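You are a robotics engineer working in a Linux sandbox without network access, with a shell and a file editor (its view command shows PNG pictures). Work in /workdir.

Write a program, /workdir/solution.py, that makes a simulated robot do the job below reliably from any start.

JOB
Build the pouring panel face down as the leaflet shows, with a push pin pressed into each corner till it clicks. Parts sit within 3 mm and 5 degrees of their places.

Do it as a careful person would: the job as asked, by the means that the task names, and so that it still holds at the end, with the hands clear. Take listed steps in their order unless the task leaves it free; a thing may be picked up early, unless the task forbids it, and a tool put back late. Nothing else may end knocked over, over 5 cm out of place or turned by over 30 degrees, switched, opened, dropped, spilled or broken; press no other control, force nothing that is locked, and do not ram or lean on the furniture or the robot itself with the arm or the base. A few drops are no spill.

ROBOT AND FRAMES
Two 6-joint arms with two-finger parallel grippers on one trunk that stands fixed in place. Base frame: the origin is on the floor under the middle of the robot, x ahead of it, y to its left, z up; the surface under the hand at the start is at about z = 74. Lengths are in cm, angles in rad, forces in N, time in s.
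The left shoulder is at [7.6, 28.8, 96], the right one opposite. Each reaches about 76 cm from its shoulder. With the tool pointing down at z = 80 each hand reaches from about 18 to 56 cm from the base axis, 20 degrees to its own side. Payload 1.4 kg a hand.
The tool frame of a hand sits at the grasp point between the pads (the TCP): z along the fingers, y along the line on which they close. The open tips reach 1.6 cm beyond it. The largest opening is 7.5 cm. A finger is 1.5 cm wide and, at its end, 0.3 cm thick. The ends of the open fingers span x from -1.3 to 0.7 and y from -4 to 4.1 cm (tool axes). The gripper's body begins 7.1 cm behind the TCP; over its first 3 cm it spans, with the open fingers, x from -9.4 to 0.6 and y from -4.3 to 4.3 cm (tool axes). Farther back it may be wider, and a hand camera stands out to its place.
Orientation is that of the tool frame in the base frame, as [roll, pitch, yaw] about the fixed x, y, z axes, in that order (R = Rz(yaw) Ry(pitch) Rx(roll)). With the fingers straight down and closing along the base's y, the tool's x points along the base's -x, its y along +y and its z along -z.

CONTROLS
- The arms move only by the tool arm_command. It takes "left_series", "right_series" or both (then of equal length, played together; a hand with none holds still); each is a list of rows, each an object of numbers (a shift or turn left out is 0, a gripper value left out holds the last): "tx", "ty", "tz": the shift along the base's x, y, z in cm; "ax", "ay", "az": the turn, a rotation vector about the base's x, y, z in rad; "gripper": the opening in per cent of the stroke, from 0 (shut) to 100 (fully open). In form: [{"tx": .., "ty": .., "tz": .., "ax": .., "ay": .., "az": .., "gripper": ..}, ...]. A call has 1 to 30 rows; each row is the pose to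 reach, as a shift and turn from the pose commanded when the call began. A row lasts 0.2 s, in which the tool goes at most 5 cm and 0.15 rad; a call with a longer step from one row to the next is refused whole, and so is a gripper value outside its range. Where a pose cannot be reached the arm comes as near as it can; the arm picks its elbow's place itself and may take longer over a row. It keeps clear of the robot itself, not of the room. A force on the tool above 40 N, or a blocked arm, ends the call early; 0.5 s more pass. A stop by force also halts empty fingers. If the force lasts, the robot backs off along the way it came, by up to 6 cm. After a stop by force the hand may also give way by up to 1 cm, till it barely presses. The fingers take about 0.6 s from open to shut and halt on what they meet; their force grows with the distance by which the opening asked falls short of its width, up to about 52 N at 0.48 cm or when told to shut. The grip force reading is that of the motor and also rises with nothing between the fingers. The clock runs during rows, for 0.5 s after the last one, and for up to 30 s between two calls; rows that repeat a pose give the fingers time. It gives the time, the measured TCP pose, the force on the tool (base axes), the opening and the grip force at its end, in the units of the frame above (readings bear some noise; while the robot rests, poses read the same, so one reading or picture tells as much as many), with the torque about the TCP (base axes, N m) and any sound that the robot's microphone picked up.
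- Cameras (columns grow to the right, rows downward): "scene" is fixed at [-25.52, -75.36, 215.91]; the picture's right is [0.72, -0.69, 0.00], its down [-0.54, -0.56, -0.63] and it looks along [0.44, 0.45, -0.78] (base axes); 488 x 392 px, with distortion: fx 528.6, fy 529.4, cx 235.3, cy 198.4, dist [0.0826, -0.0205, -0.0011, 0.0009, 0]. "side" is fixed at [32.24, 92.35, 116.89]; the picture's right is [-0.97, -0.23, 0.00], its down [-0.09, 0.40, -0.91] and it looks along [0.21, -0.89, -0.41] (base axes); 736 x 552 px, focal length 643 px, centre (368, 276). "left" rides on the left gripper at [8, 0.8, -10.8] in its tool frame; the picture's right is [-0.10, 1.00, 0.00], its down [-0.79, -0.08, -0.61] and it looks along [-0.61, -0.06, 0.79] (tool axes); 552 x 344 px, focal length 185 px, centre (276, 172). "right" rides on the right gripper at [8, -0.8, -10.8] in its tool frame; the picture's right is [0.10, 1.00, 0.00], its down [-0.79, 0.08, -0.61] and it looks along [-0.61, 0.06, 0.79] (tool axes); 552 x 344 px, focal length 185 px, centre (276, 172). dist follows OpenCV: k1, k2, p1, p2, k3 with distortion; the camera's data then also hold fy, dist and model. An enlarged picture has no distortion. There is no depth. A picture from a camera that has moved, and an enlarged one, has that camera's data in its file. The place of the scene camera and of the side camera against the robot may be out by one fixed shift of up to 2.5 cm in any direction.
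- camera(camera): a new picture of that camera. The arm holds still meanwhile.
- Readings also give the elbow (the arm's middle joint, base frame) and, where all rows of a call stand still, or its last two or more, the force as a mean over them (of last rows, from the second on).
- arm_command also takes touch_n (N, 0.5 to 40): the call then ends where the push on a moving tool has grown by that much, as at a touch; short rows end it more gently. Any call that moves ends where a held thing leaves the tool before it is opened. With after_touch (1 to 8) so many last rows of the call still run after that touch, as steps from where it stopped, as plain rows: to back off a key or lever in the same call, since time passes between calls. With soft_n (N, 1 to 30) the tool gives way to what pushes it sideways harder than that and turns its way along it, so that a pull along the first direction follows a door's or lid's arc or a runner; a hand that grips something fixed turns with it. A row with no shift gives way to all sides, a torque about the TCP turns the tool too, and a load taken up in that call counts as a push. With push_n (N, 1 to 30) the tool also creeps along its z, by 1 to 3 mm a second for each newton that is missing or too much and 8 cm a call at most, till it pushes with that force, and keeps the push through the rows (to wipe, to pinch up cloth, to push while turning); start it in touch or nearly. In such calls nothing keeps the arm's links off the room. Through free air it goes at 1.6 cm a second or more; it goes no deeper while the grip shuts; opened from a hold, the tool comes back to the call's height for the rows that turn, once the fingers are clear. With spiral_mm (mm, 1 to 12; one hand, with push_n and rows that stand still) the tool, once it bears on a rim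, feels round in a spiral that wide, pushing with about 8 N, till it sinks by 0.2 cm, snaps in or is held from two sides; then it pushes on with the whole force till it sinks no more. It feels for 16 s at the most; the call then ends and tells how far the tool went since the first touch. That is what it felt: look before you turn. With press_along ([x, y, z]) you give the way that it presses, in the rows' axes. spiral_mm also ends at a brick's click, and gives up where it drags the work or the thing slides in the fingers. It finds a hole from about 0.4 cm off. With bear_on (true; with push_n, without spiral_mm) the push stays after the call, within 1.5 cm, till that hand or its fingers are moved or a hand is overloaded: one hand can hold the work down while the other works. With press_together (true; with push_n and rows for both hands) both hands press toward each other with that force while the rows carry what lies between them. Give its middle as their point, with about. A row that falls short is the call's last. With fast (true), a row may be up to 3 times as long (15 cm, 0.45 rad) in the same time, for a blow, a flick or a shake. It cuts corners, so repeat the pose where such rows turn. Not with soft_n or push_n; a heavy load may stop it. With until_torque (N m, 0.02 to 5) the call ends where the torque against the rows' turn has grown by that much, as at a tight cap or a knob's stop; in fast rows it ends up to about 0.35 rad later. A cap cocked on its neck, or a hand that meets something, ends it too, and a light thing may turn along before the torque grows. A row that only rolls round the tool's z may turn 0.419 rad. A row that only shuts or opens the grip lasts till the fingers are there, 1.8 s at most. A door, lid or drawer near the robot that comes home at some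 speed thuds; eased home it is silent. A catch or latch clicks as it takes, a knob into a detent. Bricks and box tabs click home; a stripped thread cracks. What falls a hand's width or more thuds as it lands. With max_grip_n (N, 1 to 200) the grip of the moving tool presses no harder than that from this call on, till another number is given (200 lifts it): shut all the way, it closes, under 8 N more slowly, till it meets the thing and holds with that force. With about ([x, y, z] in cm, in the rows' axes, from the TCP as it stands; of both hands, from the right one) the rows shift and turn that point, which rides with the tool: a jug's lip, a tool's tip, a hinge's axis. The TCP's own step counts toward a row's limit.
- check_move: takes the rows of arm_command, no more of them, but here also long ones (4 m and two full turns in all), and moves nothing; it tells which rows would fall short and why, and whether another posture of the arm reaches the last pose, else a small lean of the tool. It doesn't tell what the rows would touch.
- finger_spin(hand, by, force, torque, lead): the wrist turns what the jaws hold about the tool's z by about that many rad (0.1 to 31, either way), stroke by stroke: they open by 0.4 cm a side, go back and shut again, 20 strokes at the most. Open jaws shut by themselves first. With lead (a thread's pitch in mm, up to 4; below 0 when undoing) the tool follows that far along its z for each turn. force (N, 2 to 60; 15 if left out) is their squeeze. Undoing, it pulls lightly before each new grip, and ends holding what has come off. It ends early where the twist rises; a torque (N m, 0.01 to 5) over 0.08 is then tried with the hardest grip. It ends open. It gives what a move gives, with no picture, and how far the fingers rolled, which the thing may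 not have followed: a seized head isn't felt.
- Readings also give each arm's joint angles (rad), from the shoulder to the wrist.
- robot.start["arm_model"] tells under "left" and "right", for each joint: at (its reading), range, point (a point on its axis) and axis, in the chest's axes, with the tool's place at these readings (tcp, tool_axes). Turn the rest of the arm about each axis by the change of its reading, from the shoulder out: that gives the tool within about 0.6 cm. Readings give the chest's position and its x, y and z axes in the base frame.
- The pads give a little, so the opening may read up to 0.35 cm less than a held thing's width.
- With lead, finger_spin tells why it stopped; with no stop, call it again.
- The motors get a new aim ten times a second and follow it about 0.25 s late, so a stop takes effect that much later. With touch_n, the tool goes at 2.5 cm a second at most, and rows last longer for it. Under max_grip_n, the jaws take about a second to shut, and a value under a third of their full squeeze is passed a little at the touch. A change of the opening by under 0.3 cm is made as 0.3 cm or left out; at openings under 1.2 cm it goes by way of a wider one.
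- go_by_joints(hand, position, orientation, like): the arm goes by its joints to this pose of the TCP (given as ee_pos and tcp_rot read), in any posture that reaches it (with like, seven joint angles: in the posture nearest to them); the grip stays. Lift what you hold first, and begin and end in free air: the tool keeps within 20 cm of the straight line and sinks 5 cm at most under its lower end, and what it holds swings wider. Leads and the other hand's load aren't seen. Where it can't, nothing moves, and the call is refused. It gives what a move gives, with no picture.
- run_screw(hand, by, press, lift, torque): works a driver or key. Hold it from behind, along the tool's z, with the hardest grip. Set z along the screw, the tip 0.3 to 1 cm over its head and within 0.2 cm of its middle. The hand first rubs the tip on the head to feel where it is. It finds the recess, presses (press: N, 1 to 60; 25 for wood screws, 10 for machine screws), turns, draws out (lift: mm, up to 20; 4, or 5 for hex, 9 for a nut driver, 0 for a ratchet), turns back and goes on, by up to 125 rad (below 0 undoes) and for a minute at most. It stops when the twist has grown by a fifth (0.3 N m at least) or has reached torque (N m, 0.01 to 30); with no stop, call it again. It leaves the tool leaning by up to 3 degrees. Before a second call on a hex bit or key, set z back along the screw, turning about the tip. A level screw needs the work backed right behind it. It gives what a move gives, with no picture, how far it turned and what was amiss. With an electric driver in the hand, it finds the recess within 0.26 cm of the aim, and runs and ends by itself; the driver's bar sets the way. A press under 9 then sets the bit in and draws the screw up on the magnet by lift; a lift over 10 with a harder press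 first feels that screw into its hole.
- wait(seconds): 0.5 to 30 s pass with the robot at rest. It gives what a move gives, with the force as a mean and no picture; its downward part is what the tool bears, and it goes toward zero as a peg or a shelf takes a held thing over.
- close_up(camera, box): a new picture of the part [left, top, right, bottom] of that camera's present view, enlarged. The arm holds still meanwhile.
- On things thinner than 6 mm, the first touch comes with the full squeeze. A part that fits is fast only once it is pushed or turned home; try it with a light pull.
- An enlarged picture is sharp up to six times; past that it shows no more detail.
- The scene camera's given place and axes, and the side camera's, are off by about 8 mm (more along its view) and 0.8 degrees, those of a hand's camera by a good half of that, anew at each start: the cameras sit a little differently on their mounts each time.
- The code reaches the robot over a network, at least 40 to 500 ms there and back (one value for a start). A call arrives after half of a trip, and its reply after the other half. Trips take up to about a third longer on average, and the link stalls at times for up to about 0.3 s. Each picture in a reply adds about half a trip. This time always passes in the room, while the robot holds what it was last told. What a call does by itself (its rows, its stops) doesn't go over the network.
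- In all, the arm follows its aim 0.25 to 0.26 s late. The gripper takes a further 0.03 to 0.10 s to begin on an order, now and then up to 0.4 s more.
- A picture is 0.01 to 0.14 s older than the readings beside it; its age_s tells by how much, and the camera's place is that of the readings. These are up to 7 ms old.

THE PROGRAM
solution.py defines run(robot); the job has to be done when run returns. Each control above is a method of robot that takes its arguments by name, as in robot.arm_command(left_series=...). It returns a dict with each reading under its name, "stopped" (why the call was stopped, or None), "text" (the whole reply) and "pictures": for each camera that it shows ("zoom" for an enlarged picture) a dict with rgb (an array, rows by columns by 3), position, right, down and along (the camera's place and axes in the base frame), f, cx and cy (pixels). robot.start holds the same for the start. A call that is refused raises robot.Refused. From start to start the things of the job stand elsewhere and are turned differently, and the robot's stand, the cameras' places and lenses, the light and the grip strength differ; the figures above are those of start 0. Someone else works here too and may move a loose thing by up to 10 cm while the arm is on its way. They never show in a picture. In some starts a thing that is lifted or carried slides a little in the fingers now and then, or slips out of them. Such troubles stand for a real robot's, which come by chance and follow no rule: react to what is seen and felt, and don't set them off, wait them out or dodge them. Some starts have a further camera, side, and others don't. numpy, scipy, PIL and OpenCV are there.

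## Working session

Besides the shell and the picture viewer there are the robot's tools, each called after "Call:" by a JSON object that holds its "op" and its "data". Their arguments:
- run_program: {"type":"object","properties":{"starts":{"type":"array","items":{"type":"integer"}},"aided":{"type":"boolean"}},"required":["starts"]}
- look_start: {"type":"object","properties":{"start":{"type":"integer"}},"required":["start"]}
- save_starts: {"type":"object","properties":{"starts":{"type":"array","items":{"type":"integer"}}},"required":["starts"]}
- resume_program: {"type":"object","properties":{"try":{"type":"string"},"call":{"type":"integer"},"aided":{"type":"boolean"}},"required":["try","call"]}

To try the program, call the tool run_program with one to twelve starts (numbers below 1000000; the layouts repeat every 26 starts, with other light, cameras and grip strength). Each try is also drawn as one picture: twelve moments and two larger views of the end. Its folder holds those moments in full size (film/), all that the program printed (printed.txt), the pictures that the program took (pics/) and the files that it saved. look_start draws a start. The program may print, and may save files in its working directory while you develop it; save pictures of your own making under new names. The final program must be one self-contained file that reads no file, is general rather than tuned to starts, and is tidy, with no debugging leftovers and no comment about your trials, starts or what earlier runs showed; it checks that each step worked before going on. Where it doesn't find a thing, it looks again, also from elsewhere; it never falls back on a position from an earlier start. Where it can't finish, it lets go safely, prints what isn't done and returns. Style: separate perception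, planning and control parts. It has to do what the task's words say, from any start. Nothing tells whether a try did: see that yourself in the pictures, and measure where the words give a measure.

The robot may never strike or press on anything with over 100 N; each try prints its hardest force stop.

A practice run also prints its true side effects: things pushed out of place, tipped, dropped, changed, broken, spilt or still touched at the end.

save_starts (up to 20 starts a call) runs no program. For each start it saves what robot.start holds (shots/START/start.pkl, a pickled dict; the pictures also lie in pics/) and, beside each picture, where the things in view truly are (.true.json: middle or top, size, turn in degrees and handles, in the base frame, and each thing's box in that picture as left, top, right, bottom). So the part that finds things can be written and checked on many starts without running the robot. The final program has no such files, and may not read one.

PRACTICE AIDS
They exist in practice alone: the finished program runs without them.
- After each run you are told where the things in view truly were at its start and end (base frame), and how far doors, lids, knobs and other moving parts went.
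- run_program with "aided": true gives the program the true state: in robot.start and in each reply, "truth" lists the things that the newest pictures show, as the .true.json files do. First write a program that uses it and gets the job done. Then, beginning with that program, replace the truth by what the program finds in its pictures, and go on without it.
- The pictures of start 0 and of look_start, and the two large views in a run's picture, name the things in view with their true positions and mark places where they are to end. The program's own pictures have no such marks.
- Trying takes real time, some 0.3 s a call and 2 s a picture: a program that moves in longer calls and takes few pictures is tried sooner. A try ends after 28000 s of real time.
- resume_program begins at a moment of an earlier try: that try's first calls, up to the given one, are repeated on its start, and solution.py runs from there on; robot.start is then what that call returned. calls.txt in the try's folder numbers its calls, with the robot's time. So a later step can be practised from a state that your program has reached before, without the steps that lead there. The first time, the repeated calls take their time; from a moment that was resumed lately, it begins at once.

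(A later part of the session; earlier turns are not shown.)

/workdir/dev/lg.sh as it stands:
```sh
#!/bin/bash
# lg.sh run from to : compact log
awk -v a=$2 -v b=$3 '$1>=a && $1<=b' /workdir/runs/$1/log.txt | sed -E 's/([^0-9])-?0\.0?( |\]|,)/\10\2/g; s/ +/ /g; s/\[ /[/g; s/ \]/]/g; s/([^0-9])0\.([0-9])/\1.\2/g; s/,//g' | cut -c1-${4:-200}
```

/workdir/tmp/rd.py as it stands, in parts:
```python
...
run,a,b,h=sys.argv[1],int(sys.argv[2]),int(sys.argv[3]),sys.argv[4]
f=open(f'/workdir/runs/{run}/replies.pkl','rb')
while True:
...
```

```bash
cd /workdir; cat dev/maxtr.txt; python3 dev/build.py exp_job; cat src/g_control.py; cat src/h_survey.py
```

```text
12


# ================================================================== control

class Hand:
    """Moves one arm and its fingers, and takes pictures with its camera."""

    ROW_KEYS = ('tx', 'ty', 'tz', 'ax', 'ay', 'az')
    TIPS = np.array([(0.1, -1, FINGER_TIP), (0.1, 1, FINGER_TIP)])
    TOUCH = 3.2         # an upward force that the joints' friction does not account for
    LAG_LIMIT = 11.3    # with its aim farther off than this, the arm counts as blocked

    def __init__(self, robot, name):
        self.robot, self.name = robot, name
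        self.arm = Arm(name, robot.start)
        self.q = self.aim = self.goal = self.arm.solve(read_pose(robot.start, name))
        self.play = 0.0
        self.gain = 1.0
        self.load = self.gripped = None     # the part in the fingers, and its pose there when it last moved
        self.grasp = None                   # how that part was meant to be taken
        self.heard = ''
        self.stopped = False
        self.note(robot.start)
        picture = robot.start['pictures'][name]
        self.lens = dict(picture, rgb=np.zeros_like(picture['rgb']))

    def listen(self, reply):
        self.heard += str(reply.get('heard') or '')
        return reply

    def note(self, reply):
        q = self.arm.solve(read_pose(reply, self.name), least_bend=0.0)
        self.play = float(np.clip(self.play + (q[0] - self.q[0]) / self.arm.errors[PLAY], -1, 1))
        self.q, self.reply = q, self.listen(reply)
        self.gap = reply[self.name + '_finger_gap']
        self.pose = self.arm.tool(q, self.play)

    def send(self, aims, gap=None, **options):
        """Plays one row for each set of joint angles."""
        for begin in range(0, len(aims), 30):
            chunk = np.array(aims[begin:begin + 30])
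            steps = step_between(self.arm.frames(self.aim)[-1], self.arm.frames(chunk)[-1])
            rows = [dict(zip(self.ROW_KEYS, map(float, step))) for step in steps]
            if gap is not None:
                rows[0]['gripper'] = float(np.clip(100 * gap / FULL_GAP, 0, 100))
            self.note(self.robot.arm_command(**{self.name + '_series': rows}, **options))
            self.aim = chunk[-1]
            if self.reply['stopped'] or 'out of reach' in self.reply['text']:
                self.aim, self.goal, self.stopped = self.q, self.q, True
                raise Trouble(f'the {self.name} arm was stopped: {self.reply["stopped"] or "out of reach"}')

    def follow(self, path, pace=1.0, rest=2, keep_trim=False, **options):
        """Runs along joint angles, easing in and out. The trim is what the aim needs beyond the goal."""
        trim = (self.aim - self.goal) * keep_trim
        corners = np.vstack([self.aim, np.array(path) + trim])
        fine = np.vstack([np.linspace(a, b, 12, endpoint=False) for a, b in zip(corners, corners[1:])] + [corners[-1]])
        poses = self.arm.frames(fine)[-1]
        steps = step_between(poses[:-1], poses[1:])
        turns = np.maximum(norm(steps[:, 3:]), np.abs(np.diff(fine, axis=0)).max(1))
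        effort = np.maximum(norm(steps[:, :3]) / 4, turns / 0.12)
        done = np.r_[0, np.cumsum(effort / pace + 1e-9)]
        count = int(done[-1]) + 1 + 2 * (done[-1] > 1.5)
        speed = np.minimum(np.minimum(np.arange(count), np.arange(count)[::-1]) + 1, 3)
        times = np.r_[np.cumsum(speed) / speed.sum(), np.ones(rest)] * done[-1]
        self.goal = np.array(path[-1])
        self.send(np.array([np.interp(times, done, joint) for joint in fine.T]).T, **options)

    def travel(self, path, **options):
        """Follows a path through free air, and makes sure that it has got there."""
        for _ in range(3):
            self.follow(path, **options)
            if np.abs(self.q - self.goal).max() < 0.035:
                return
            self.aim, path = self.q, path[-1:]
        raise Trouble(f'the {self.name} arm does not get where it should')

    def slide(self, pose, pace=0.4, keep_trim=True, **options):
        """Takes the tool straight to a pose."""
        start = self.arm.tool(self.goal)
        step = step_between(start, pose)
        count = int(max(norm(step[:3]), norm(step[3:]) * 10)) + 1
        poses = np.array([nudged(start, step * (k + 1) / count) for k in range(count)])
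        self.follow(self.arm.bounded(self.arm.motors_for(poses)), pace, keep_trim=keep_trim, **options)

    def miss(self, pose, points):
        """Where points of the tool frame are, less where they would be at pose."""
        return carry(self.pose, points) - carry(pose, points)

    def edge_to(self, pose):
        """A short move that also makes up for some of what the joints' friction has held back."""
        error = self.goal - self.q
        error[0] += self.play * self.arm.errors[PLAY]
        old, self.goal = self.goal, self.arm.bounded(self.arm.motors_for(pose))
        self.send([self.aim + self.goal - old + np.clip(0.6 * error, -0.015, 0.015)] * 2)

    def settle(self, pose, points=TIPS, within=0.08, tries=12, way=-UP, depth=0.2):
        """Edges toward a pose till the points are that near their places, across the way down and in depth."""
        for _ in range(tries):
            miss = self.miss(pose, points)
            if norm(miss + miss[:, 2:] * way).max() < within and np.abs(miss[:, 2]).max() < depth:
                break
            self.edge_to(pose)

    def plunge(self, turn, pose, points):
        """Lowers points to their height at pose by one joint, while friction keeps the other joints still."""
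        depth = self.miss(pose, points)[:, 2].mean()
        self.goal = self.goal + depth * turn
        for _ in range(int(depth / 0.3) + 4):
            self.send([self.aim + 0.3 * turn])
            if self.miss(pose, points)[:, 2].mean() < 0.05:
                break

    def creep(self, pose, points=TIPS):
        """Goes down to a pose in short steps, till something holds the points up; tells how much too high they end."""
        start = self.arm.tool(self.goal)
        way = step_between(start, pose)
        count, done = int(norm(way[:3]) / 0.33) + 1, 1
        for _ in range(count + 6):
            goal = nudged(start, way * done / count)
            self.edge_to(goal)
            behind = self.miss(goal, points)[:, 2].max() > 0.5
            done += not behind
            if done > count or (behind and self.reply[self.name + '_force'][2] > self.TOUCH):
                break
        return self.miss(pose, points)[:, 2].max()

    def push_down(self, pose, point, most):
        """Presses a point of the tool down with a growing force, till it snaps; tells whether it did.

        Far from the shoulder the arm gives way too much for a plumb push, so there it also pushes a little outward.
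        """
        q = self.arm.motors_for(pose)
        outward = unit((pose[:3, 3] - self.arm.root) * (1, 1, 0))
        self.heard = ''
        for force in np.linspace(0, most, int(most / 4) + 1)[1:]:
            lags = (self.arm.lag_for(q, force * (slant * outward - UP), point) for slant in np.linspace(0, 0.35, 15))
            lag = next((lag for lag in lags if norm(lag @ self.arm.slope(q, point)) < self.LAG_LIMIT), None)
            if lag is None:
                break
            self.follow([q + lag], pace=0.3, rest=3)
            DEBUG('log', f'   push {force:.0f} {self.miss(pose, point).round(2)} {self.reply[self.name + "_force"]}')
            if 'snap' in self.heard or self.miss(pose, point)[2] < -1.8:
                break
        self.follow([q], pace=0.4)
        return 'snap' in self.heard

    def relax(self, force=0.0):
        """Stops pressing on whatever is touched, but for that force downward."""
        self.follow([self.q + self.arm.lag_for(self.q, -force * UP, np.zeros(3))], pace=0.3)

    def withdraw(self, by=HOVER):
        """Goes straight up with a load or shut fingers, and along the pads with open ones."""
        self.goal = self.q
        self.slide((raised if self.load or self.gap < 1 else backed)(self.pose, by), pace=0.5, keep_trim=False)

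    def resync(self):
        """After a stop the robot's aim is not known exactly, so it is set anew, in free air."""
        pose = self.arm.frames(self.q)[-1]
        self.aim = self.goal = self.q
        self.note(self.robot.go_by_joints(
            hand=self.name, position=pose[:3, 3].tolist(), like=np.insert(self.q, 2, 0).tolist(),
            orientation=Rotation.from_matrix(pose[:3, :3]).as_euler('xyz').tolist()))
        self.stopped = False

    def grip(self, gap):
        self.send([self.aim] * 4, gap=gap)

    def hold(self, part, grasp):
        self.load, self.grasp = part, grasp
        part.ride_on(self)
        self.gripped = part.local

    def plan_to_lay_down(self):
        """Notes that the part is not to be mounted as it is held."""
        self.grasp = self.grasp._replace(final=False)

    def release(self, gap):
        part, self.load = self.load, None
        part.ride_on(None)
        self.grip(gap)

    def camera(self):
        mount = self.arm.mount()
        return Camera(self.pose @ mount, [(hand_shape(round(self.gap + 0.1, 1), self.arm.side), inverse(mount))])

    def in_view(self, camera):
        return camera.bodies() + [self.load] * (self.load is not None)

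    def look(self, points=None, camera=None, margin=1.0):
        """A picture; with points, enlarged to the part of the view that holds them and a margin."""
        camera = camera or self.camera()
        if points is None:
            return View(self.listen(self.robot.camera(camera=self.name))['pictures'][self.name], camera, self.gain)
        whole = View(self.lens, camera)
        pixels, depth = whole.project(np.atleast_2d(points))
        pixels = np.clip(pixels, 0, whole.size)
        low, high = pixels.min(0), pixels.max(0)
        share = np.clip(((high - low + 2 * margin * whole.focal / max(depth.min(), 8)) / whole.size).max(), 1 / 6, 1)
        corner = np.clip((low + high - share * whole.size) / 2, 0, (1 - share) * whole.size)
        box = [int(v) for v in (*corner, *(corner + share * whole.size))]
        return View(self.listen(self.robot.close_up(camera=self.name, box=box))['pictures']['zoom'], camera, self.gain)


class Robot:
    """Both hands at one scene; while one works, the other waits at the side."""

    def __init__(self, robot, scene):
        self.scene = scene
        self.hands = [Hand(robot, name) for name in ('right', 'left')]
        self.lookouts = {hand: Lookouts(hand) for hand in self.hands}
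        self.out = list(self.hands)

    def park(self, keep=None):
        for hand in [hand for hand in self.out if hand is not keep]:
            side = hand.arm.side
            self.go(hand, hand.arm.solve(tool_pose((24, -52 * side, 100), -0.9 * side)))
            self.out.remove(hand)

    def use(self, hand):
        self.park(keep=hand)
        self.out = [hand]

    def go(self, hand, q, gap=None):
        path = route(self.scene, hand, q, gap)
        if path is None:
            raise Trouble(f'the {hand.name} hand has no clear way')
        hand.travel(path, gap=gap)

    def visit(self, hand, merit):
        """Takes the hand to its best lookout."""
        self.use(hand)
        index, path = self.lookouts[hand].best(self.scene, merit)
        hand.travel(path)
        return index

    def recover(self):
        """Notes a part that has left the fingers, and takes the hands clear."""
        for hand in self.out:
            part = hand.load
            if part and hand.gap < hand.grasp.width - 1:
                hand.release(FULL_GAP)
                self.scene.forget(part)
            if self.scene.clearance(carry(hand.pose, outline(hand)), hand.load) < 1.0:
                hand.withdraw()
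            if hand.stopped:
                hand.resync()


class Survey:
    """Finds the panel, calibrates both arms on it, and finds the other things."""

    SIGHTINGS = 10
    LOOKS = 24
    OVERVIEWS = ((48, 9), (40, -3), (48, 21), (57, 3), (38, 14))

    def __init__(self, robot):
        self.robot, self.scene = robot, robot.scene
        self.beginnings = 0
        self.dice = np.random.default_rng(0)

    def overview(self, hand, middle):
        """A high view of the table around a place, which also gives the camera's colour cast."""
        lookouts = self.robot.lookouts[hand]
        x, y = grid(np.linspace(-15, 15, 7), np.linspace(-24, 24, 7))
        high = hand.arm.tool(lookouts.q)[:, 2, 3] > 94
        self.robot.visit(hand, high * lookouts.sight(np.c_[x + middle[0], y + middle[1], 0 * x + PANEL_Z]).sum(1))
        view = hand.look()
        colour = Chart(view, TABLE_Z).table_colour()
        hand.gain = view.gain = np.float32(view.gain * TABLE_GREY / colour)
        return view

    def find_panel(self, hand, middle):
        chart = Chart(self.overview(hand, middle), PANEL_Z)
        leads = [lead for lead in chart.by_colour(PANEL, [], 0.4) if lead.place[0] > STAND.bounds[1][0] + PANEL_HALF[0]]
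        for lead in leads[:2]:
            panel = Body(PANEL, flat_pose(*lead.place, lead.yaw))
            if self.sight(hand, Calibration(hand.arm, panel, anchored=False), [panel]):
                return panel
        raise Trouble('the panel is not to be seen')

    def find_panel_again(self, hand):
        """Looks for the panel, with the parts on it, around the place where it was."""
        scene, panel = self.scene, self.scene.panel
        before = panel.pose
        for aside in ((0, 0, 0), (-6, 8, 0), (-6, -8, 0), (8, 0, 0)):
            chart = Chart(self.overview(hand, before[:3, 3] + aside), PANEL_Z + 0.5)
            for _, _, place, yaw in chart.by_colour(PANEL, hand.in_view(chart.view.camera), 0.4)[:2]:
                panel.pose = flat_pose(*place[:2], PANEL_Z, yaw_of(before) + wrap(2 * (yaw - yaw_of(before))) / 2)
                view = hand.look(panel.corners(), margin=3.0)
                fit = align([view], scene.things, {panel: spread(1.2, 0.08, 0.2, 0.004)}, 3.5, scene.assembly())
                DEBUG('view', view, scene.assembly(), scene.things, f'refind {fit.support()[0]:.2f}')
                if fit.support()[0] > 0.52 and fit.support()[1] > 60:
                    scene.panel_lost = False
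                    return
            panel.pose = before
        raise Trouble('the panel is not to be found')

    def sight(self, hand, calibration, things):
        """Measures where the camera is against the panel, and learns from it."""
        panel, doubt = calibration.panel, calibration.doubt(hand.q) + spread(0.15, 0.005)
        slack = float(np.clip(2 * np.sqrt(np.trace(doubt[:3, :3]) + 400 * np.trace(doubt[3:, 3:])), 0.8, 5))
        view = hand.look(panel.corners(), margin=slack)
        fit = align([view], things, {view.camera: doubt}, slack, [panel])
        share, count = fit.support()
        DEBUG('sight', view, [panel], things, share, count, slack)
        if share > 0.4 and count > 60:
            calibration.add(hand.q, hand.play, view.camera.pose, fit.doubt(view.camera))
        return share > 0.4 and count > 60

    def calibrate(self, hand, anchored):
        panel = self.scene.panel
        calibration = Calibration(hand.arm, panel, anchored)
        lookouts = self.robot.lookouts[hand]
        marks = carry(panel.pose, np.c_[np.vstack([DOWELS, (DOWELS + np.roll(DOWELS, 1, 0)) / 2]), np.ones(8)])
        fresh = (lookouts.sight(marks) > 0.15).sum(1) >= 7
        misses = 0
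        while misses < 5:
            misses += not self.sight(hand, calibration, self.scene.things)
            if len(calibration.sightings) == self.SIGHTINGS:
                return
            news = np.linalg.slogdet(np.eye(6) + calibration.doubt(lookouts.q) @ np.linalg.inv(spread(0.1, 0.004)))[1]
            fresh &= lookouts.elsewhere(0.25)
            self.robot.visit(hand, news * fresh)
        raise Trouble(f'the {hand.name} camera does not make out the panel')

    def find_leaflet(self):
        x, y = grid((22, 30), np.linspace(-28, 28, 9))
        foot = self.scene.panel.pose[:3, 3] + np.c_[x, y, 0 * x]
        finder = LeafletFinder(self.scene)
        for hand in self.robot.hands[::-1]:
            lookouts = self.robot.lookouts[hand]
            merit = lookouts.sight(foot).sum(1)
            for _ in range(5):
                self.robot.visit(hand, merit)
                finder.add(hand.look())
                leaflet = finder.leaflet()
                if leaflet:
                    return leaflet
                merit *= lookouts.elsewhere(0.6)
        return None

    def search(self, shapes, near=None):
        """Looks around, first near a place if one is given, till the scene holds all things of these shapes."""
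        scene, robot = self.scene, self.robot
        x, y = grid(np.arange(20, 84, 4.0), np.arange(-56, 57, 4.0) + scene.panel.pose[1, 3])
        cells = np.c_[x, y, np.full(len(x), TABLE_Z + 1)]

        def around(place, reach):
            return np.exp(-0.5 * (norm(cells[:, :2] - place[:2]) / reach) ** 2)

        low = level_of(scene.without(*(hand.load for hand in robot.hands)), cells) < TABLE_Z + 7
        need = around(scene.panel.middle + (3, 0, 0), 45) * low * (x > scene.panel.middle[0] - 23)
        need *= 1 if near is None else 0.02 + around(near, 8)
        sights = {hand: robot.lookouts[hand].sight(cells) for hand in robot.hands}
        for turn in range(self.LOOKS):
            if not any(scene.missing(shape) for shape in shapes if shape in PARTS or turn < 10):
                return
            merits = {hand: sight @ need * (1 if hand in robot.out else 0.6) * self.dice.uniform(0.85, 1, len(sight))
                      for hand, sight in sights.items()}
            hand = max(merits, key=lambda hand: merits[hand].max())
            index = robot.visit(hand, merits[hand])
            total = need.sum()
            need *= 1 - 0.9 * sights[hand][index]
            sights[hand][~robot.lookouts[hand].elsewhere(0.25)] = 0
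            for place in scan(hand, scene, max(LIKELY, 0.8 - 0.02 * turn)):
                need += 0.03 * total * around(place, 2.5)
            DEBUG('log', f'look {turn} {hand.name} {hand.pose[:3, 3].round()} ' + ' '.join(str(len(scene.parts(s))) for s in [*PARTS, RACK]))

    def begin(self):
        """Till things are found, the hands keep above them all, and before the place where the leaflet may be."""
        scene, (first, second) = self.scene, self.robot.hands
        ceiling = Body(block_of('unknown things', 10, 100, -80, 90, 70, TABLE_Z + 5.5))
        scene.things, scene.guards = [], [Body(STAND), ceiling]
        first.arm.errors = second.arm.errors = ERROR_MEAN
        self.beginnings += 1
        panel = scene.panel = self.find_panel(first, self.OVERVIEWS[(self.beginnings - 1) % len(self.OVERVIEWS)])
        wall = Body(block_of('unknown leaflet', LEAFLET_NEAREST, 60, -30, 30, -2, 30), make_pose(at=panel.pose[:3, 3]))
        scene.guards.append(wall)
        mat = scene.mat = Body(MAT_SHAPE, raised(panel.pose, TABLE_Z - PANEL_Z))
        scene.things += [panel, mat]
        mat.ride_on(panel)
        self.calibrate(first, anchored=False)
        self.overview(second, panel.middle)
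        self.calibrate(second, anchored=True)
        mat.ride_on(None)
        leaflet = self.find_leaflet()
        if leaflet:
            scene.things.append(leaflet)
            scene.guards.remove(wall)
        self.search([*PARTS, RACK])
        scene.guards.remove(ceiling)
        scene.extent = np.vstack([thing.corners()[:, :2] for thing in scene.things])
```

Call:
{"op": "run_program", "data": {"starts": [171,178,173,165]}}

```text
start 171: the program ran to its end; ended at 1149 s after 900 calls; force stops 0; side effects: none; picture: runs/051_start171/film.png
truly, at the start (base frame, cm): long bar middle [49.2, 29.9, 75.0], turned -24.0 degrees; short bar middle [27.2, -12.6, 75.0], turned 99.0 degrees; long bar middle [36.6, 40.8, 75.0], turned 2.0 degrees; short bar middle [62.8, -32.7, 75.0], turned 70.0 degrees; corner block middle [38.0, 56.2, 74.9], turned -105.0 degrees; corner block middle [60.2, 15.5, 74.9], turned 26.0 degrees; corner block middle [28.0, -28.7, 74.9], turned -21.0 degrees; corner block middle [38.2, -15.5, 74.9], turned -117.0 degrees; blue push pin middle [61.3, 0.0, 75.2], turned 164.0 degrees; blue push pin middle [40.6, -26.1, 75.2], turned 148.0 degrees; blue push pin middle [50.0, -26.1, 75.2], turned -120.0 degrees; blue push pin middle [58.0, -11.0, 75.2], turned -50.0 degrees; birch panel middle [42.0, 7.0, 75.9], turned -90.0 degrees
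truly, at the end (base frame, cm): long bar middle [33.0, 7.1, 75.9], turned -90.0 degrees; short bar middle [42.1, -4.4, 75.9], turned -180.0 degrees; long bar middle [51.0, 7.1, 75.9], turned -90.0 degrees; short bar middle [42.0, 18.6, 75.9], turned 0.0 degrees; corner block middle [49.3, 17.1, 76.4], turned 0.0 degrees; corner block middle [34.7, 17.0, 76.4], turned 90.0 degrees; corner block middle [34.7, -2.8, 76.4], turned -178.0 degrees; corner block middle [49.5, -2.8, 76.4], turned -90.0 degrees; blue push pin middle [50.9, 18.6, 78.4], turned -144.0 degrees; blue push pin middle [51.0, -4.4, 78.4], turned 173.0 degrees; blue push pin middle [33.1, -4.4, 78.4], turned -84.0 degrees; blue push pin middle [33.0, 18.6, 78.4], turned -125.0 degrees
LEFT {} real 534 troubles []

start 178: the program ran to its end; ended at 1579 s after 1164 calls; force stops 0; side effects: none; picture: runs/051_start178/film.png
truly, at the start (base frame, cm): long bar middle [63.5, 29.9, 75.0], turned 177.0 degrees; short bar middle [46.3, -12.4, 75.0], turned 169.0 degrees; long bar middle [43.1, 43.8, 75.0], turned -84.0 degrees; short bar middle [48.2, -20.9, 75.0], turned -1.0 degrees; corner block middle [51.8, 54.6, 74.9], turned -104.0 degrees; corner block middle [56.3, 45.6, 74.9], turned -172.0 degrees; corner block middle [74.7, -24.9, 74.9], turned -143.0 degrees; corner block middle [46.3, -29.4, 74.9], turned -89.0 degrees; blue push pin middle [52.8, -39.0, 75.2], turned -56.0 degrees; blue push pin middle [36.4, -27.2, 75.2], turned 146.0 degrees; blue push pin middle [67.5, -9.8, 75.2], turned -125.0 degrees; blue push pin middle [41.3, -39.4, 75.2], turned 173.0 degrees; birch panel middle [52.0, 7.0, 75.9], turned -90.0 degrees
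truly, at the end (base frame, cm): long bar middle [56.9, 7.0, 75.9], turned 90.0 degrees; short bar middle [48.0, -4.6, 75.9], turned 180.0 degrees; long bar middle [39.0, 7.0, 75.9], turned 90.0 degrees; short bar middle [48.0, 18.5, 75.9], turned 0.0 degrees; corner block middle [40.6, 17.0, 76.4], turned 90.0 degrees; corner block middle [55.4, 16.9, 76.4], turned 0.0 degrees; corner block middle [55.3, -3.0, 76.4], turned -89.0 degrees; corner block middle [40.5, -2.9, 76.4], turned 180.0 degrees; blue push pin middle [38.9, -4.5, 78.4], turned -94.0 degrees; blue push pin middle [56.8, -4.6, 78.4], turned 175.0 degrees; blue push pin middle [57.0, 18.4, 78.4], turned -171.0 degrees; blue push pin middle [39.1, 18.5, 78.4], turned -179.0 degrees
LEFT {} real 782 troubles ['750:the corner block does not go on ', '1117:a push pin is not to be seen on ']

start 173: the program ran to its end; ended at 2182 s after 1277 calls; force stops 0; side effects: none; picture: runs/051_start173/film.png
truly, at the start (base frame, cm): long bar middle [46.5, 21.6, 75.0], turned 168.0 degrees; short bar middle [44.5, -17.4, 75.0], turned -3.0 degrees; long bar middle [59.1, 29.5, 75.0], turned 6.0 degrees; short bar middle [50.9, -28.3, 75.0], turned -14.0 degrees; corner block middle [42.9, 47.8, 74.9], turned -74.0 degrees; corner block middle [55.5, 37.2, 74.9], turned -11.0 degrees; corner block middle [75.4, -42.9, 74.9], turned 78.0 degrees; corner block middle [54.8, -41.7, 74.9], turned -15.0 degrees; blue push pin middle [67.3, -5.2, 75.2], turned -16.0 degrees; blue push pin middle [36.3, -23.1, 75.2], turned 118.0 degrees; blue push pin middle [42.9, -38.1, 75.2], turned -144.0 degrees; blue push pin middle [78.7, -30.1, 75.2], turned 154.0 degrees; birch panel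 middle [52.0, 2.0, 75.9], turned -90.0 degrees
truly, at the end (base frame, cm): long bar middle [39.5, 1.8, 75.9], turned 93.0 degrees; short bar middle [49.1, -9.2, 75.9], turned 3.0 degrees; long bar middle [57.5, 2.7, 75.9], turned -87.0 degrees; short bar middle [47.9, 13.8, 75.9], turned 3.0 degrees; corner block middle [40.6, 11.7, 76.4], turned 93.0 degrees; corner block middle [55.3, 12.5, 76.4], turned 4.0 degrees; corner block middle [56.4, -7.2, 76.4], turned -86.0 degrees; corner block middle [41.7, -8.0, 76.4], turned -177.0 degrees; blue push pin middle [56.9, 14.2, 78.4], turned -145.0 degrees; blue push pin middle [39.0, 13.3, 78.4], turned -146.0 degrees; blue push pin middle [40.1, -9.7, 78.4], turned -85.0 degrees; blue push pin middle [58.0, -8.8, 78.4], turned 89.0 degrees
LEFT {} real 1004 troubles ['978:the left arm was stopped: stoppe']

start 165: the program ran to its end; ended at 1825 s after 1105 calls; force stops 0; side effects: none; picture: runs/051_start165/film.png
truly, at the start (base frame, cm): long bar middle [57.8, 28.4, 75.0], turned 14.0 degrees; short bar middle [45.1, -12.1, 75.0], turned -1.0 degrees; long bar middle [33.0, 39.9, 75.0], turned -95.0 degrees; short bar middle [45.6, -22.4, 75.0], turned 5.0 degrees; corner block middle [57.0, 41.5, 74.9], turned 160.0 degrees; corner block middle [44.0, 40.2, 74.9], turned 158.0 degrees; corner block middle [42.8, -31.0, 74.9], turned 75.0 degrees; corner block middle [34.0, -40.9, 74.9], turned 101.0 degrees; blue push pin middle [30.9, -13.4, 75.2], turned -169.0 degrees; blue push pin middle [76.8, -21.1, 75.2], turned -26.0 degrees; blue push pin middle [66.9, -2.5, 75.2], turned -8.0 degrees; blue push pin middle [68.7, -25.7, 75.2], turned -101.0 degrees; birch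 panel middle [47.0, 7.0, 75.9], turned -90.0 degrees
truly, at the end (base frame, cm): long bar middle [55.9, 7.1, 75.9], turned -90.0 degrees; short bar middle [46.9, -4.5, 75.9], turned 0.0 degrees; long bar middle [38.0, 7.0, 75.9], turned 90.0 degrees; short bar middle [46.9, 18.5, 75.9], turned 0.0 degrees; corner block middle [39.5, 17.0, 76.4], turned 90.0 degrees; corner block middle [54.3, 16.9, 76.4], turned 0.0 degrees; corner block middle [54.4, -2.9, 76.4], turned -90.0 degrees; corner block middle [39.6, -2.9, 76.4], turned -180.0 degrees; blue push pin middle [38.0, -4.5, 78.4], turned -162.0 degrees; blue push pin middle [37.9, 18.5, 78.4], turned -74.0 degrees; blue push pin middle [55.9, -4.4, 78.4], turned -156.0 degrees; blue push pin middle [55.8, 18.6, 78.4], turned -139.0 degrees
LEFT {} real 890 troubles ['106:a long bar is not where it was', '494:the right arm was stopped: stopp']
```

```bash
cd /workdir; cat tmp/cam.py; echo ----; cat dev/vv.py; echo ---; awk '$2>560 && $2<1150 && $4!="arm_command"{printf "%s:%s:%s ", $1,$2,substr($4,1,2)}' runs/050_start171/calls.txt; echo; ls runs/050_start171/pics/*.png | xargs -n1 basename | tr '\n' ' ' | cut -c1-3000
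```

```text
"""cam.py run from to [max]: montage of the plain camera pictures"""
import sys; sys.path.insert(0,'/workdir/dev')
import replay; from xp import *
run,a,b=sys.argv[1],int(sys.argv[2]),int(sys.argv[3])
R=replay.replies(run); ims=[]
for n,(k,o) in R.items():
    if a<=n<=b and k=='camera':
        im=cv2.imread(replay.files(run)[n]); im=cv2.resize(im,(460,287)); cv2.putText(im,str(n),(3,14),0,0.5,(0,255,255),1); ims.append(im)
ims=ims[:int(sys.argv[4]) if len(sys.argv)>4 else 9]
while len(ims)%3: ims.append(0*ims[0])
cv2.imwrite('/workdir/tmp/p.png',np.vstack([np.hstack(ims[i:i+3]) for i in range(0,len(ims),3)]))
----
"""montage of logged views: vv.py run from to [cols]"""
import sys,glob,cv2,os
sys.path.insert(0,'/workdir/dev'); from mont import mont
r,a,b=sys.argv[1],int(sys.argv[2]),int(sys.argv[3]); cols=int(sys.argv[4]) if len(sys.argv)>4 else 3
fs=[f for f in sorted(glob.glob(f'/workdir/runs/{r}/v/*.jpg')) if a<=int(os.path.basename(f)[:4])<=b]
mont([cv2.imread(f) for f in fs[:24]],cols,'/workdir/tmp/p.png',min(552,1400//cols)); print(len(fs))
---
418:561.9:cl 433:577.2:cl 435:581.8:cl 436:581.9:cl 439:586.0:cl 445:591.5:cl 465:609.7:cl 475:617.8:cl 478:621.6:cl 491:632.4:cl 494:636.4:cl 516:655.8:cl 519:660.0:cl 532:670.7:cl 536:678.1:cl 546:693.6:cl 548:695.6:cl 565:712.8:cl 567:715.8:cl 568:715.8:cl 570:720.6:ca 571:721.2:cl 573:724.2:cl 574:724.2:cl 576:731.1:cl 577:731.2:cl 579:734.5:cl 580:734.6:cl 585:740.2:cl 591:745.5:cl 609:763.6:go 611:768.3:cl 612:768.4:cl 615:772.0:cl 624:780.3:cl 646:800.0:cl 650:805.4:cl 651:805.5:cl 654:818.6:cl 683:850.0:cl 686:860.2:cl 688:866.1:ca 689:868.0:cl 690:870.1:cl 692:875.2:ca 693:877.0:cl 694:878.4:cl 695:880.5:cl 696:881.2:cl 697:882.6:cl 698:884.2:cl 699:885.5:cl 701:890.3:cl 703:892.3:cl 715:905.2:cl 717:906.7:cl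 718:906.7:cl 721:910.4:cl 730:918.7:cl 752:938.0:cl 758:943.7:cl 783:966.5:cl 796:977.7:cl 799:985.1:ca 800:985.6:cl 801:985.9:cl 803:991.2:cl 804:991.3:cl 807:995.0:cl 815:1002.4:cl 837:1021.5:cl 843:1027.3:cl 865:1047.6:cl 878:1058.7:cl 891:1070.1:cl 913:1089.6:cl 917:1096.5:cl 927:1111.4:cl 929:1113.4:cl 946:1130.7:cl 948:1133.3:cl 949:1133.4:cl 952:1137.1:cl 959:1143.5:cl 
000_left.png 000_right.png 000_scene.png 000_side.png 004_right.png 005_zoom.png 006_zoom.png 010_zoom.png 013_zoom.png 016_zoom.png 019_zoom.png 023_zoom.png 026_zoom.png 028_zoom.png 031_zoom.png 034_zoom.png 039_left.png 040_zoom.png 044_zoom.png 047_zoom.png 050_zoom.png 053_zoom.png 057_zoom.png 061_zoom.png 064_zoom.png 066_zoom.png 070_zoom.png 072_left.png 075_left.png 078_left.png 079_zoom.png 080_zoom.png 081_zoom.png 082_zoom.png 083_zoom.png 084_zoom.png 085_zoom.png 086_zoom.png 087_zoom.png 090_left.png 091_zoom.png 092_zoom.png 095_left.png 096_zoom.png 097_zoom.png 098_zoom.png 099_zoom.png 1004_zoom.png 1006_zoom.png 1007_zoom.png 100_zoom.png 1011_zoom.png 1018_zoom.png 101_zoom.png 1028_zoom.png 102_zoom.png 1037_zoom.png 103_zoom.png 1047_zoom.png 1065_zoom.png 1068_zoom.png 106_left.png 107_zoom.png 1084_zoom.png 108_zoom.png 1095_zoom.png 109_zoom.png 1119_zoom.png 111_zoom.png 1123_zoom.png 1126_left.png 1127_zoom.png 1128_zoom.png 1130_zoom.png 1132_zoom.png 1143_zoom.png 1145_zoom.png 1146_zoom.png 1149_zoom.png 114_left.png 1155_zoom.png 115_zoom.png 1167_zoom.png 116_zoom.png 1171_zoom.png 1172_zoom.png 1174_zoom.png 1176_zoom.png 117_zoom.png 1189_zoom.png 1191_zoom.png 1192_zoom.png 1196_zoom.png 119_zoom.png 1204_zoom.png 120_zoom.png 1214_zoom.png 1217_zoom.png 1228_zoom.png 122_zoom.png 1243_zoom.png 124_zoom.png 1265_zoom.png 1270_zoom.png 1279_zoom.png 1283_zoom.png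 1294_zoom.png 1296_zoom.png 1308_zoom.png 1310_zoom.png 1311_zoom.png 1314_zoom.png 1320_zoom.png 1345_zoom.png 1366_zoom.png 1372_zoom.png 138_zoom.png 1407_zoom.png 140_zoom.png 141_zoom.png 1454_zoom.png 1460_zoom.png 146_zoom.png 147_zoom.png 1511_zoom.png 1515_zoom.png 1526_zoom.png 1528_zoom.png 1541_zoom.png 1543_zoom.png 1544_zoom.png 1548_zoom.png 1556_zoom.png 1583_zoom.png 1605_zoom.png 1608_left.png 1609_zoom.png 1611_zoom.png 1612_zoom.png 1616_zoom.png 1622_zoom.png 163_zoom.png 1643_zoom.png 1646_zoom.png 164_zoom.png 1670_zoom.png 1675_zoom.png 1686_zoom.png 1691_zoom.png 169_zoom.png 1708_zoom.png 170_zoom.png 1712_zoom.png 1713_zoom.png 1716_zoom.png 1718_zoom.png 172_zoom.png 1736_zoom.png 1738_zoom.png 1739_zoom.png 1744_zoom.png 174_zoom.png 1753_zoom.png 1771_zoom.png 1773_zoom.png 1775_zoom.png 1779_zoom.png 1780_zoom.png 1783_zoom.png 1785_zoom.png 1803_zoom.png 1805_zoom.png 1806_zoom.png 1811_zoom.png 1819_zoom.png 1841_zoom.png 1848_zoom.png 1855_zoom.png 1861_zoom.png 186_zoom.png 1883_zoom.png 1889_zoom.png 188_zoom.png 189_zoom.png 1914_zoom.png 1917_zoom.png 1919_left.png 1920_zoom.png 1921_zoom.png 1923_zoom.png 1925_zoom.png 193_zoom.png 1943_zoom.png 1945_zoom.png 1946_zoom.png 194_zoom.png 1951_zoom.png 1959_zoom.png 1969_zoom.png 1979_zoom.png 1997_zoom.png 2003_zoom.png 2020_zoom.png 2039_zoom.png 2043_zoom.png 2055_zoom.png 2057_zoom.png 2070_zoom.png 2072_zoom.png 2073_zoom.png 2078_zoom.png 2084_zoom.png 2107_zoom.png 2113_zoom.png 2116_right.png 2117_zoom.png 2119_zoom.png 2120_zoom.png 2125_zoom.png 212_zoom.p
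```

```bash
cd /workdir; cat > tmp/raw.py <<'E'
"""raw.py run from to [cols] [every]: montage of the raw pictures of a run between calls"""
import sys,glob,os,cv2,numpy as np
run,a,b=sys.argv[1],int(sys.argv[2]),int(sys.argv[3]); cols=int(sys.argv[4]) if len(sys.argv)>4 else 4; ev=int(sys.argv[5]) if len(sys.argv)>5 else 1
d=f'/workdir/runs/{run}'
calls=[l.split() for l in open(d+'/calls.txt')]
pc=[c for c in calls if c[3] in('camera','close_up')]
fs=sorted((f for f in glob.glob(d+'/pics/*.png') if not os.path.basename(f).startswith('000_')),key=lambda f:int(os.path.basename(f).split('_')[0]))
print(len(pc),len(fs))
w=1400//cols; h=w*344//552; ims=[]
for c,f in zip(pc,fs):
    if a<=int(c[0])<=b:
        im=cv2.resize(cv2.imread(f),(w,h),interpolation=cv2.INTER_AREA); cv2.putText(im,c[0],(3,14),0,0.5,(0,255,255),1); ims.append(im)
ims=ims[::ev][:cols*6]
while len(ims)%cols: ims.append(0*ims[0])
cv2.imwrite('/workdir/tmp/p.png',np.vstack([np.hstack(ims[i:i+cols]) for i in range(0,len(ims),cols)]))
E
python3 tmp/raw.py 050_start171 400 612 4
```

```text
590 590
```

View /workdir/tmp/p.png

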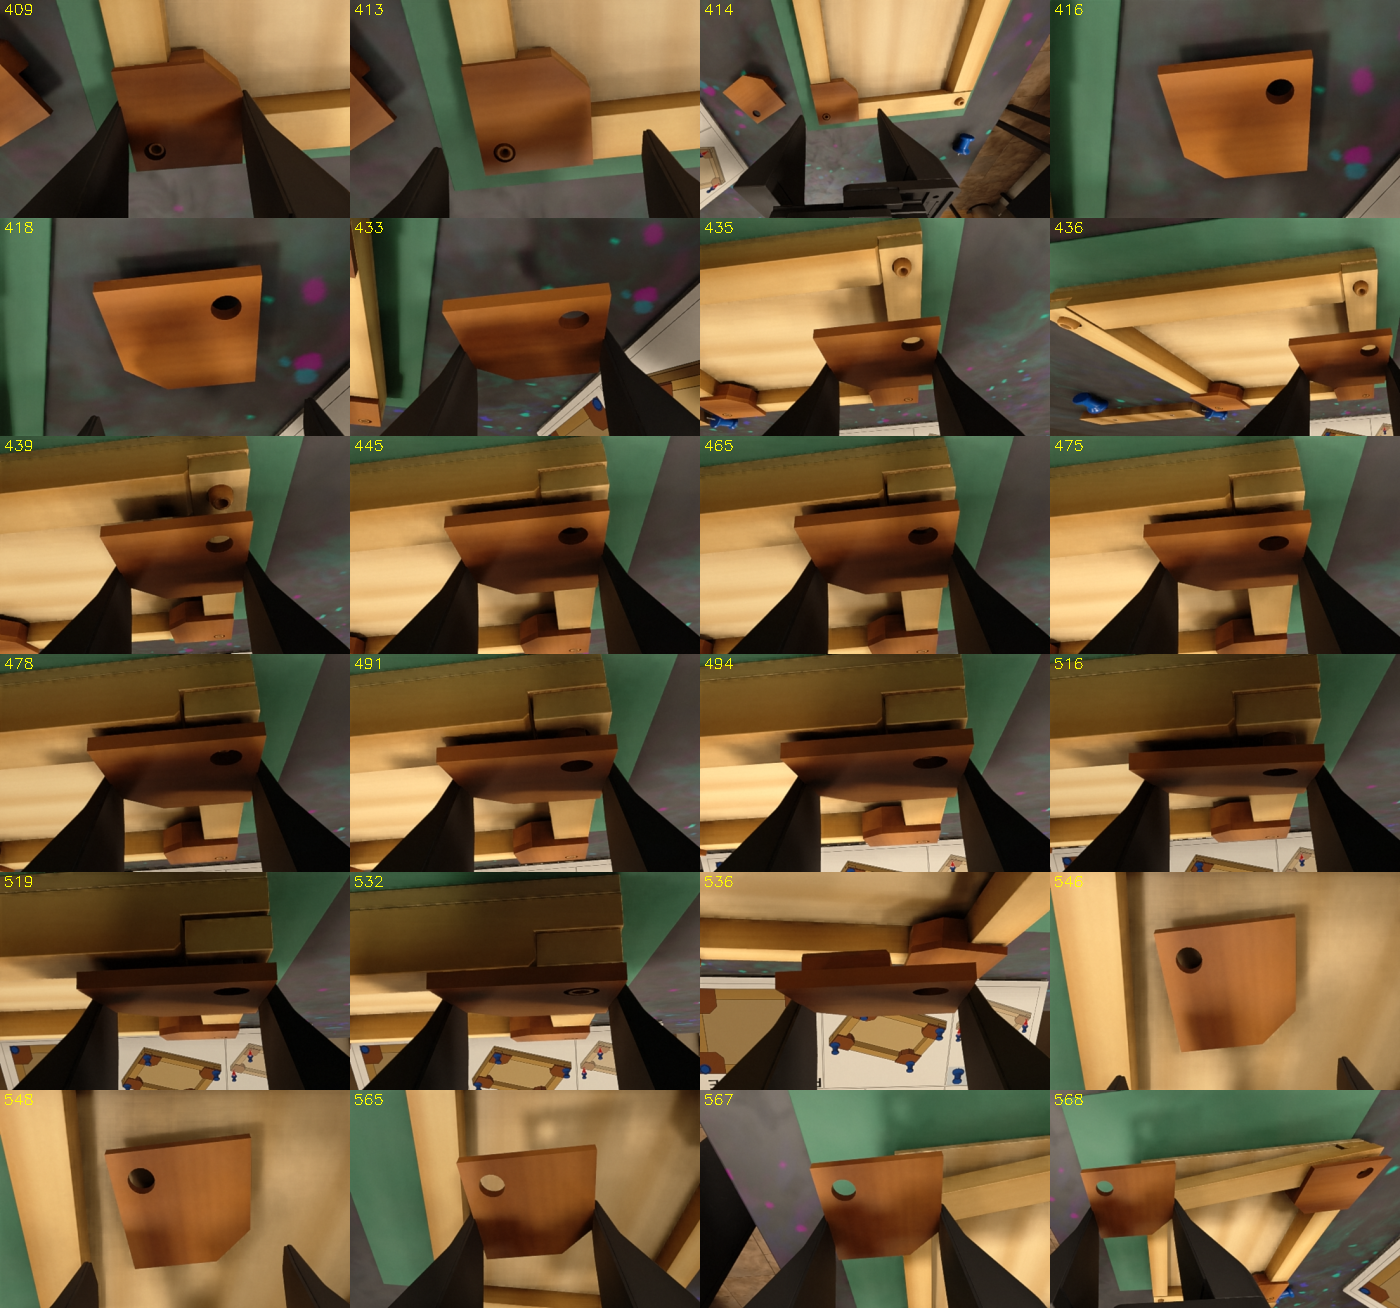

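```bash
cd /workdir; dev/lg.sh 051_start178 590 760 230; cat dev/stats.py
```

```text
 599 grip 5.5 of 5.6 miss [.11 .07 0] z [0 .09 -1.] y [-1. -.02 0]
 601 load .98/.98/.98 all .98 gap 5.5 slip [.01 -.04 .01 0 0 0] 
 601 mount corner block right cost 1.8 from [45. -29. 80.] to [40. -3. 75.] relay False q [.62 .91 1.29 .86 1.6 .56]
 604 load .96/.97 all .79 gap 5.5 slip [0 0 -0 -0 0 -0] panel [-.04 -.14 .04]
 607 load .96/.96 all .88 gap 5.5 slip [0 0 -.01 0 0 0] panel [.15 -.02 -.17]
 616 load .72/.92 all .91 gap 5.49 slip [.04 0 -.04 0 .02 0] panel [-.06 .02 .17]
 629 entry [[-.11 -.09 .75]] joint 1 way [-.38 -.28 -1.] aside [0 -0 0]
 634 plunged [[-.09 -.03 .45]]
 636 down [[-.07 -.03 .33]]
 637 load .95/.95 all .93 gap 5.49 slip [.01 0 0 0 0 0] panel [.07 -.03 -.04]
 637 seen [[-.13 -.01 .44]]
 642 inspect .96 all .80 off [[.01 -.03 0]] tilt [0 -0]
 642 pick corner block left cost 1.9 from [52. 54. 75.] to [40. 17. 75.] relay False q [.39 .58 1.88 .6 1.34 -1.2]
 645 confirm 1.18 moved [-.13 .2 .05 0 0 0]
 647 confirm 1.18 moved [-.01 -.05 -.02 0 0 0]
 662 grip 5.49 of 5.6 miss [-.1 -.04 .01] z [.07 .25 -.97] y [-.97 .26 0]
 664 load .77/.77/.77 all .77 gap 5.49 slip [-.1 0 -.25 0 0 0] 
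 664 mount corner block left cost 1.7 from [52. 54. 80.] to [40. 17. 75.] relay False q [.39 .58 1.89 .58 1.34 -1.2]
 667 load .89/.89 all .80 gap 5.49 slip [-.01 0 .02 0 0 0] panel [.02 -.11 .13]
 670 load .89/.89 all .81 gap 5.49 slip [0 0 .01 0 0 0] panel [-.03 -.02 -.17]
 679 load .91/.61 all .88 gap 5.49 slip [0 0 .01 0 0 0] panel [-.01 -.07 .11]
 686 entry [[-.01 .03 .88]] joint 1 way [-.53 .21 -1.] aside [0 -0 0]
 692 plunged [[-.04 .01 .47]]
 694 down [[-.01 0 .42]]
 695 load .91/.91 all .88 gap 5.49 slip [0 0 .01 0 0 0] panel [-.02 -.06 -.08]
 695 seen [[.03 .05 .57]]
 698 load .90/.90 all .87 gap 5.49 slip [0 0 0 -0 0 -0] panel [.03 -.01 .11]
 700 entry [[-.02 .04 .69]] joint 1 way [-.53 .21 -1.] aside [-.01 -.03 0]
 705 plunged [[-.06 .05 .55]]
 709 load .92/.92 all .89 gap 5.49 slip [0 0 0 -0 0 -0] panel [0 -.02 .05]
 710 entry [[-.06 .02 .74]] joint 1 way [-.53 .21 -1.] aside [.03 .05 0]
 715 plunged [[-.04 .06 .53]]
 717 down [[0 .12 .49]]
 718 load .93/.93 all .88 gap 5.49 slip [0 0 0 -0 0 -0] panel [.01 .09 -.11]
 718 seen [[.04 .07 .6]]
 721 load .91/.92 all .87 gap 5.49 slip [0 0 .01 0 0 0] panel [-.05 -.1 .09]
 734 entry [[.15 -.26 .88]] joint 1 way [-.53 .21 -1.] aside [.06 -.16 0]
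 740 plunged [[.09 -.11 .68]]
 743 load .79/.90 all .86 gap 5.49 slip [.03 0 -.02 0 .02 0] panel [.03 .01 0]
 744 entry [[-.09 -.06 .8]] joint 1 way [-.53 .21 -1.] aside [-.15 -.01 0]
 749 plunged [[-.12 -.07 .7]]
 750 TROUBLE the corner block does not go on its dowel
 751 lay corner block left cost 4.2 from [40. 17. 82.] to [47. 6. 75.] relay True q [.53 .9 1.33 .64 1.58 -.05]
 753 load .96/.96 all .96 gap 5.49 slip [0 -.01 0 0 0 0] 
"""stats.py run-prefix : one line per run: steps with attempts"""
import sys,glob,re
for f in sorted(glob.glob(f'/workdir/runs/{sys.argv[1]}*/log.txt')):
    out=[]
    for l in open(f):
        w=l.split()
        if len(w)<2 or not w[0].isdigit(): continue
        k=w[1]
        if k in('mount','lay'): out.append(f" {w[0]}{'m' if k=='mount' else 'y'}{ {'long':'L','short':'S','corner':'B','push':'P'}[w[2]]}{w[4][0]}")
        elif k=='press': out.append(f' {w[0]}pr')
        elif k in('fetch','pull'): out.append(f' {w[0]}{k}')
        elif k=='entry': out.append('.')
        elif k=='push' and out and not out[-1].startswith('>'): out.append('>'+w[2])
        elif k=='push': out[-1]='>'+w[2]
        elif k=='grip' and out and out[-1].startswith('>'): out.append('')
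        elif k=='TROUBLE': out.append(f' !{w[0]}')
    print(f.split('/')[-2],''.join(out))
```

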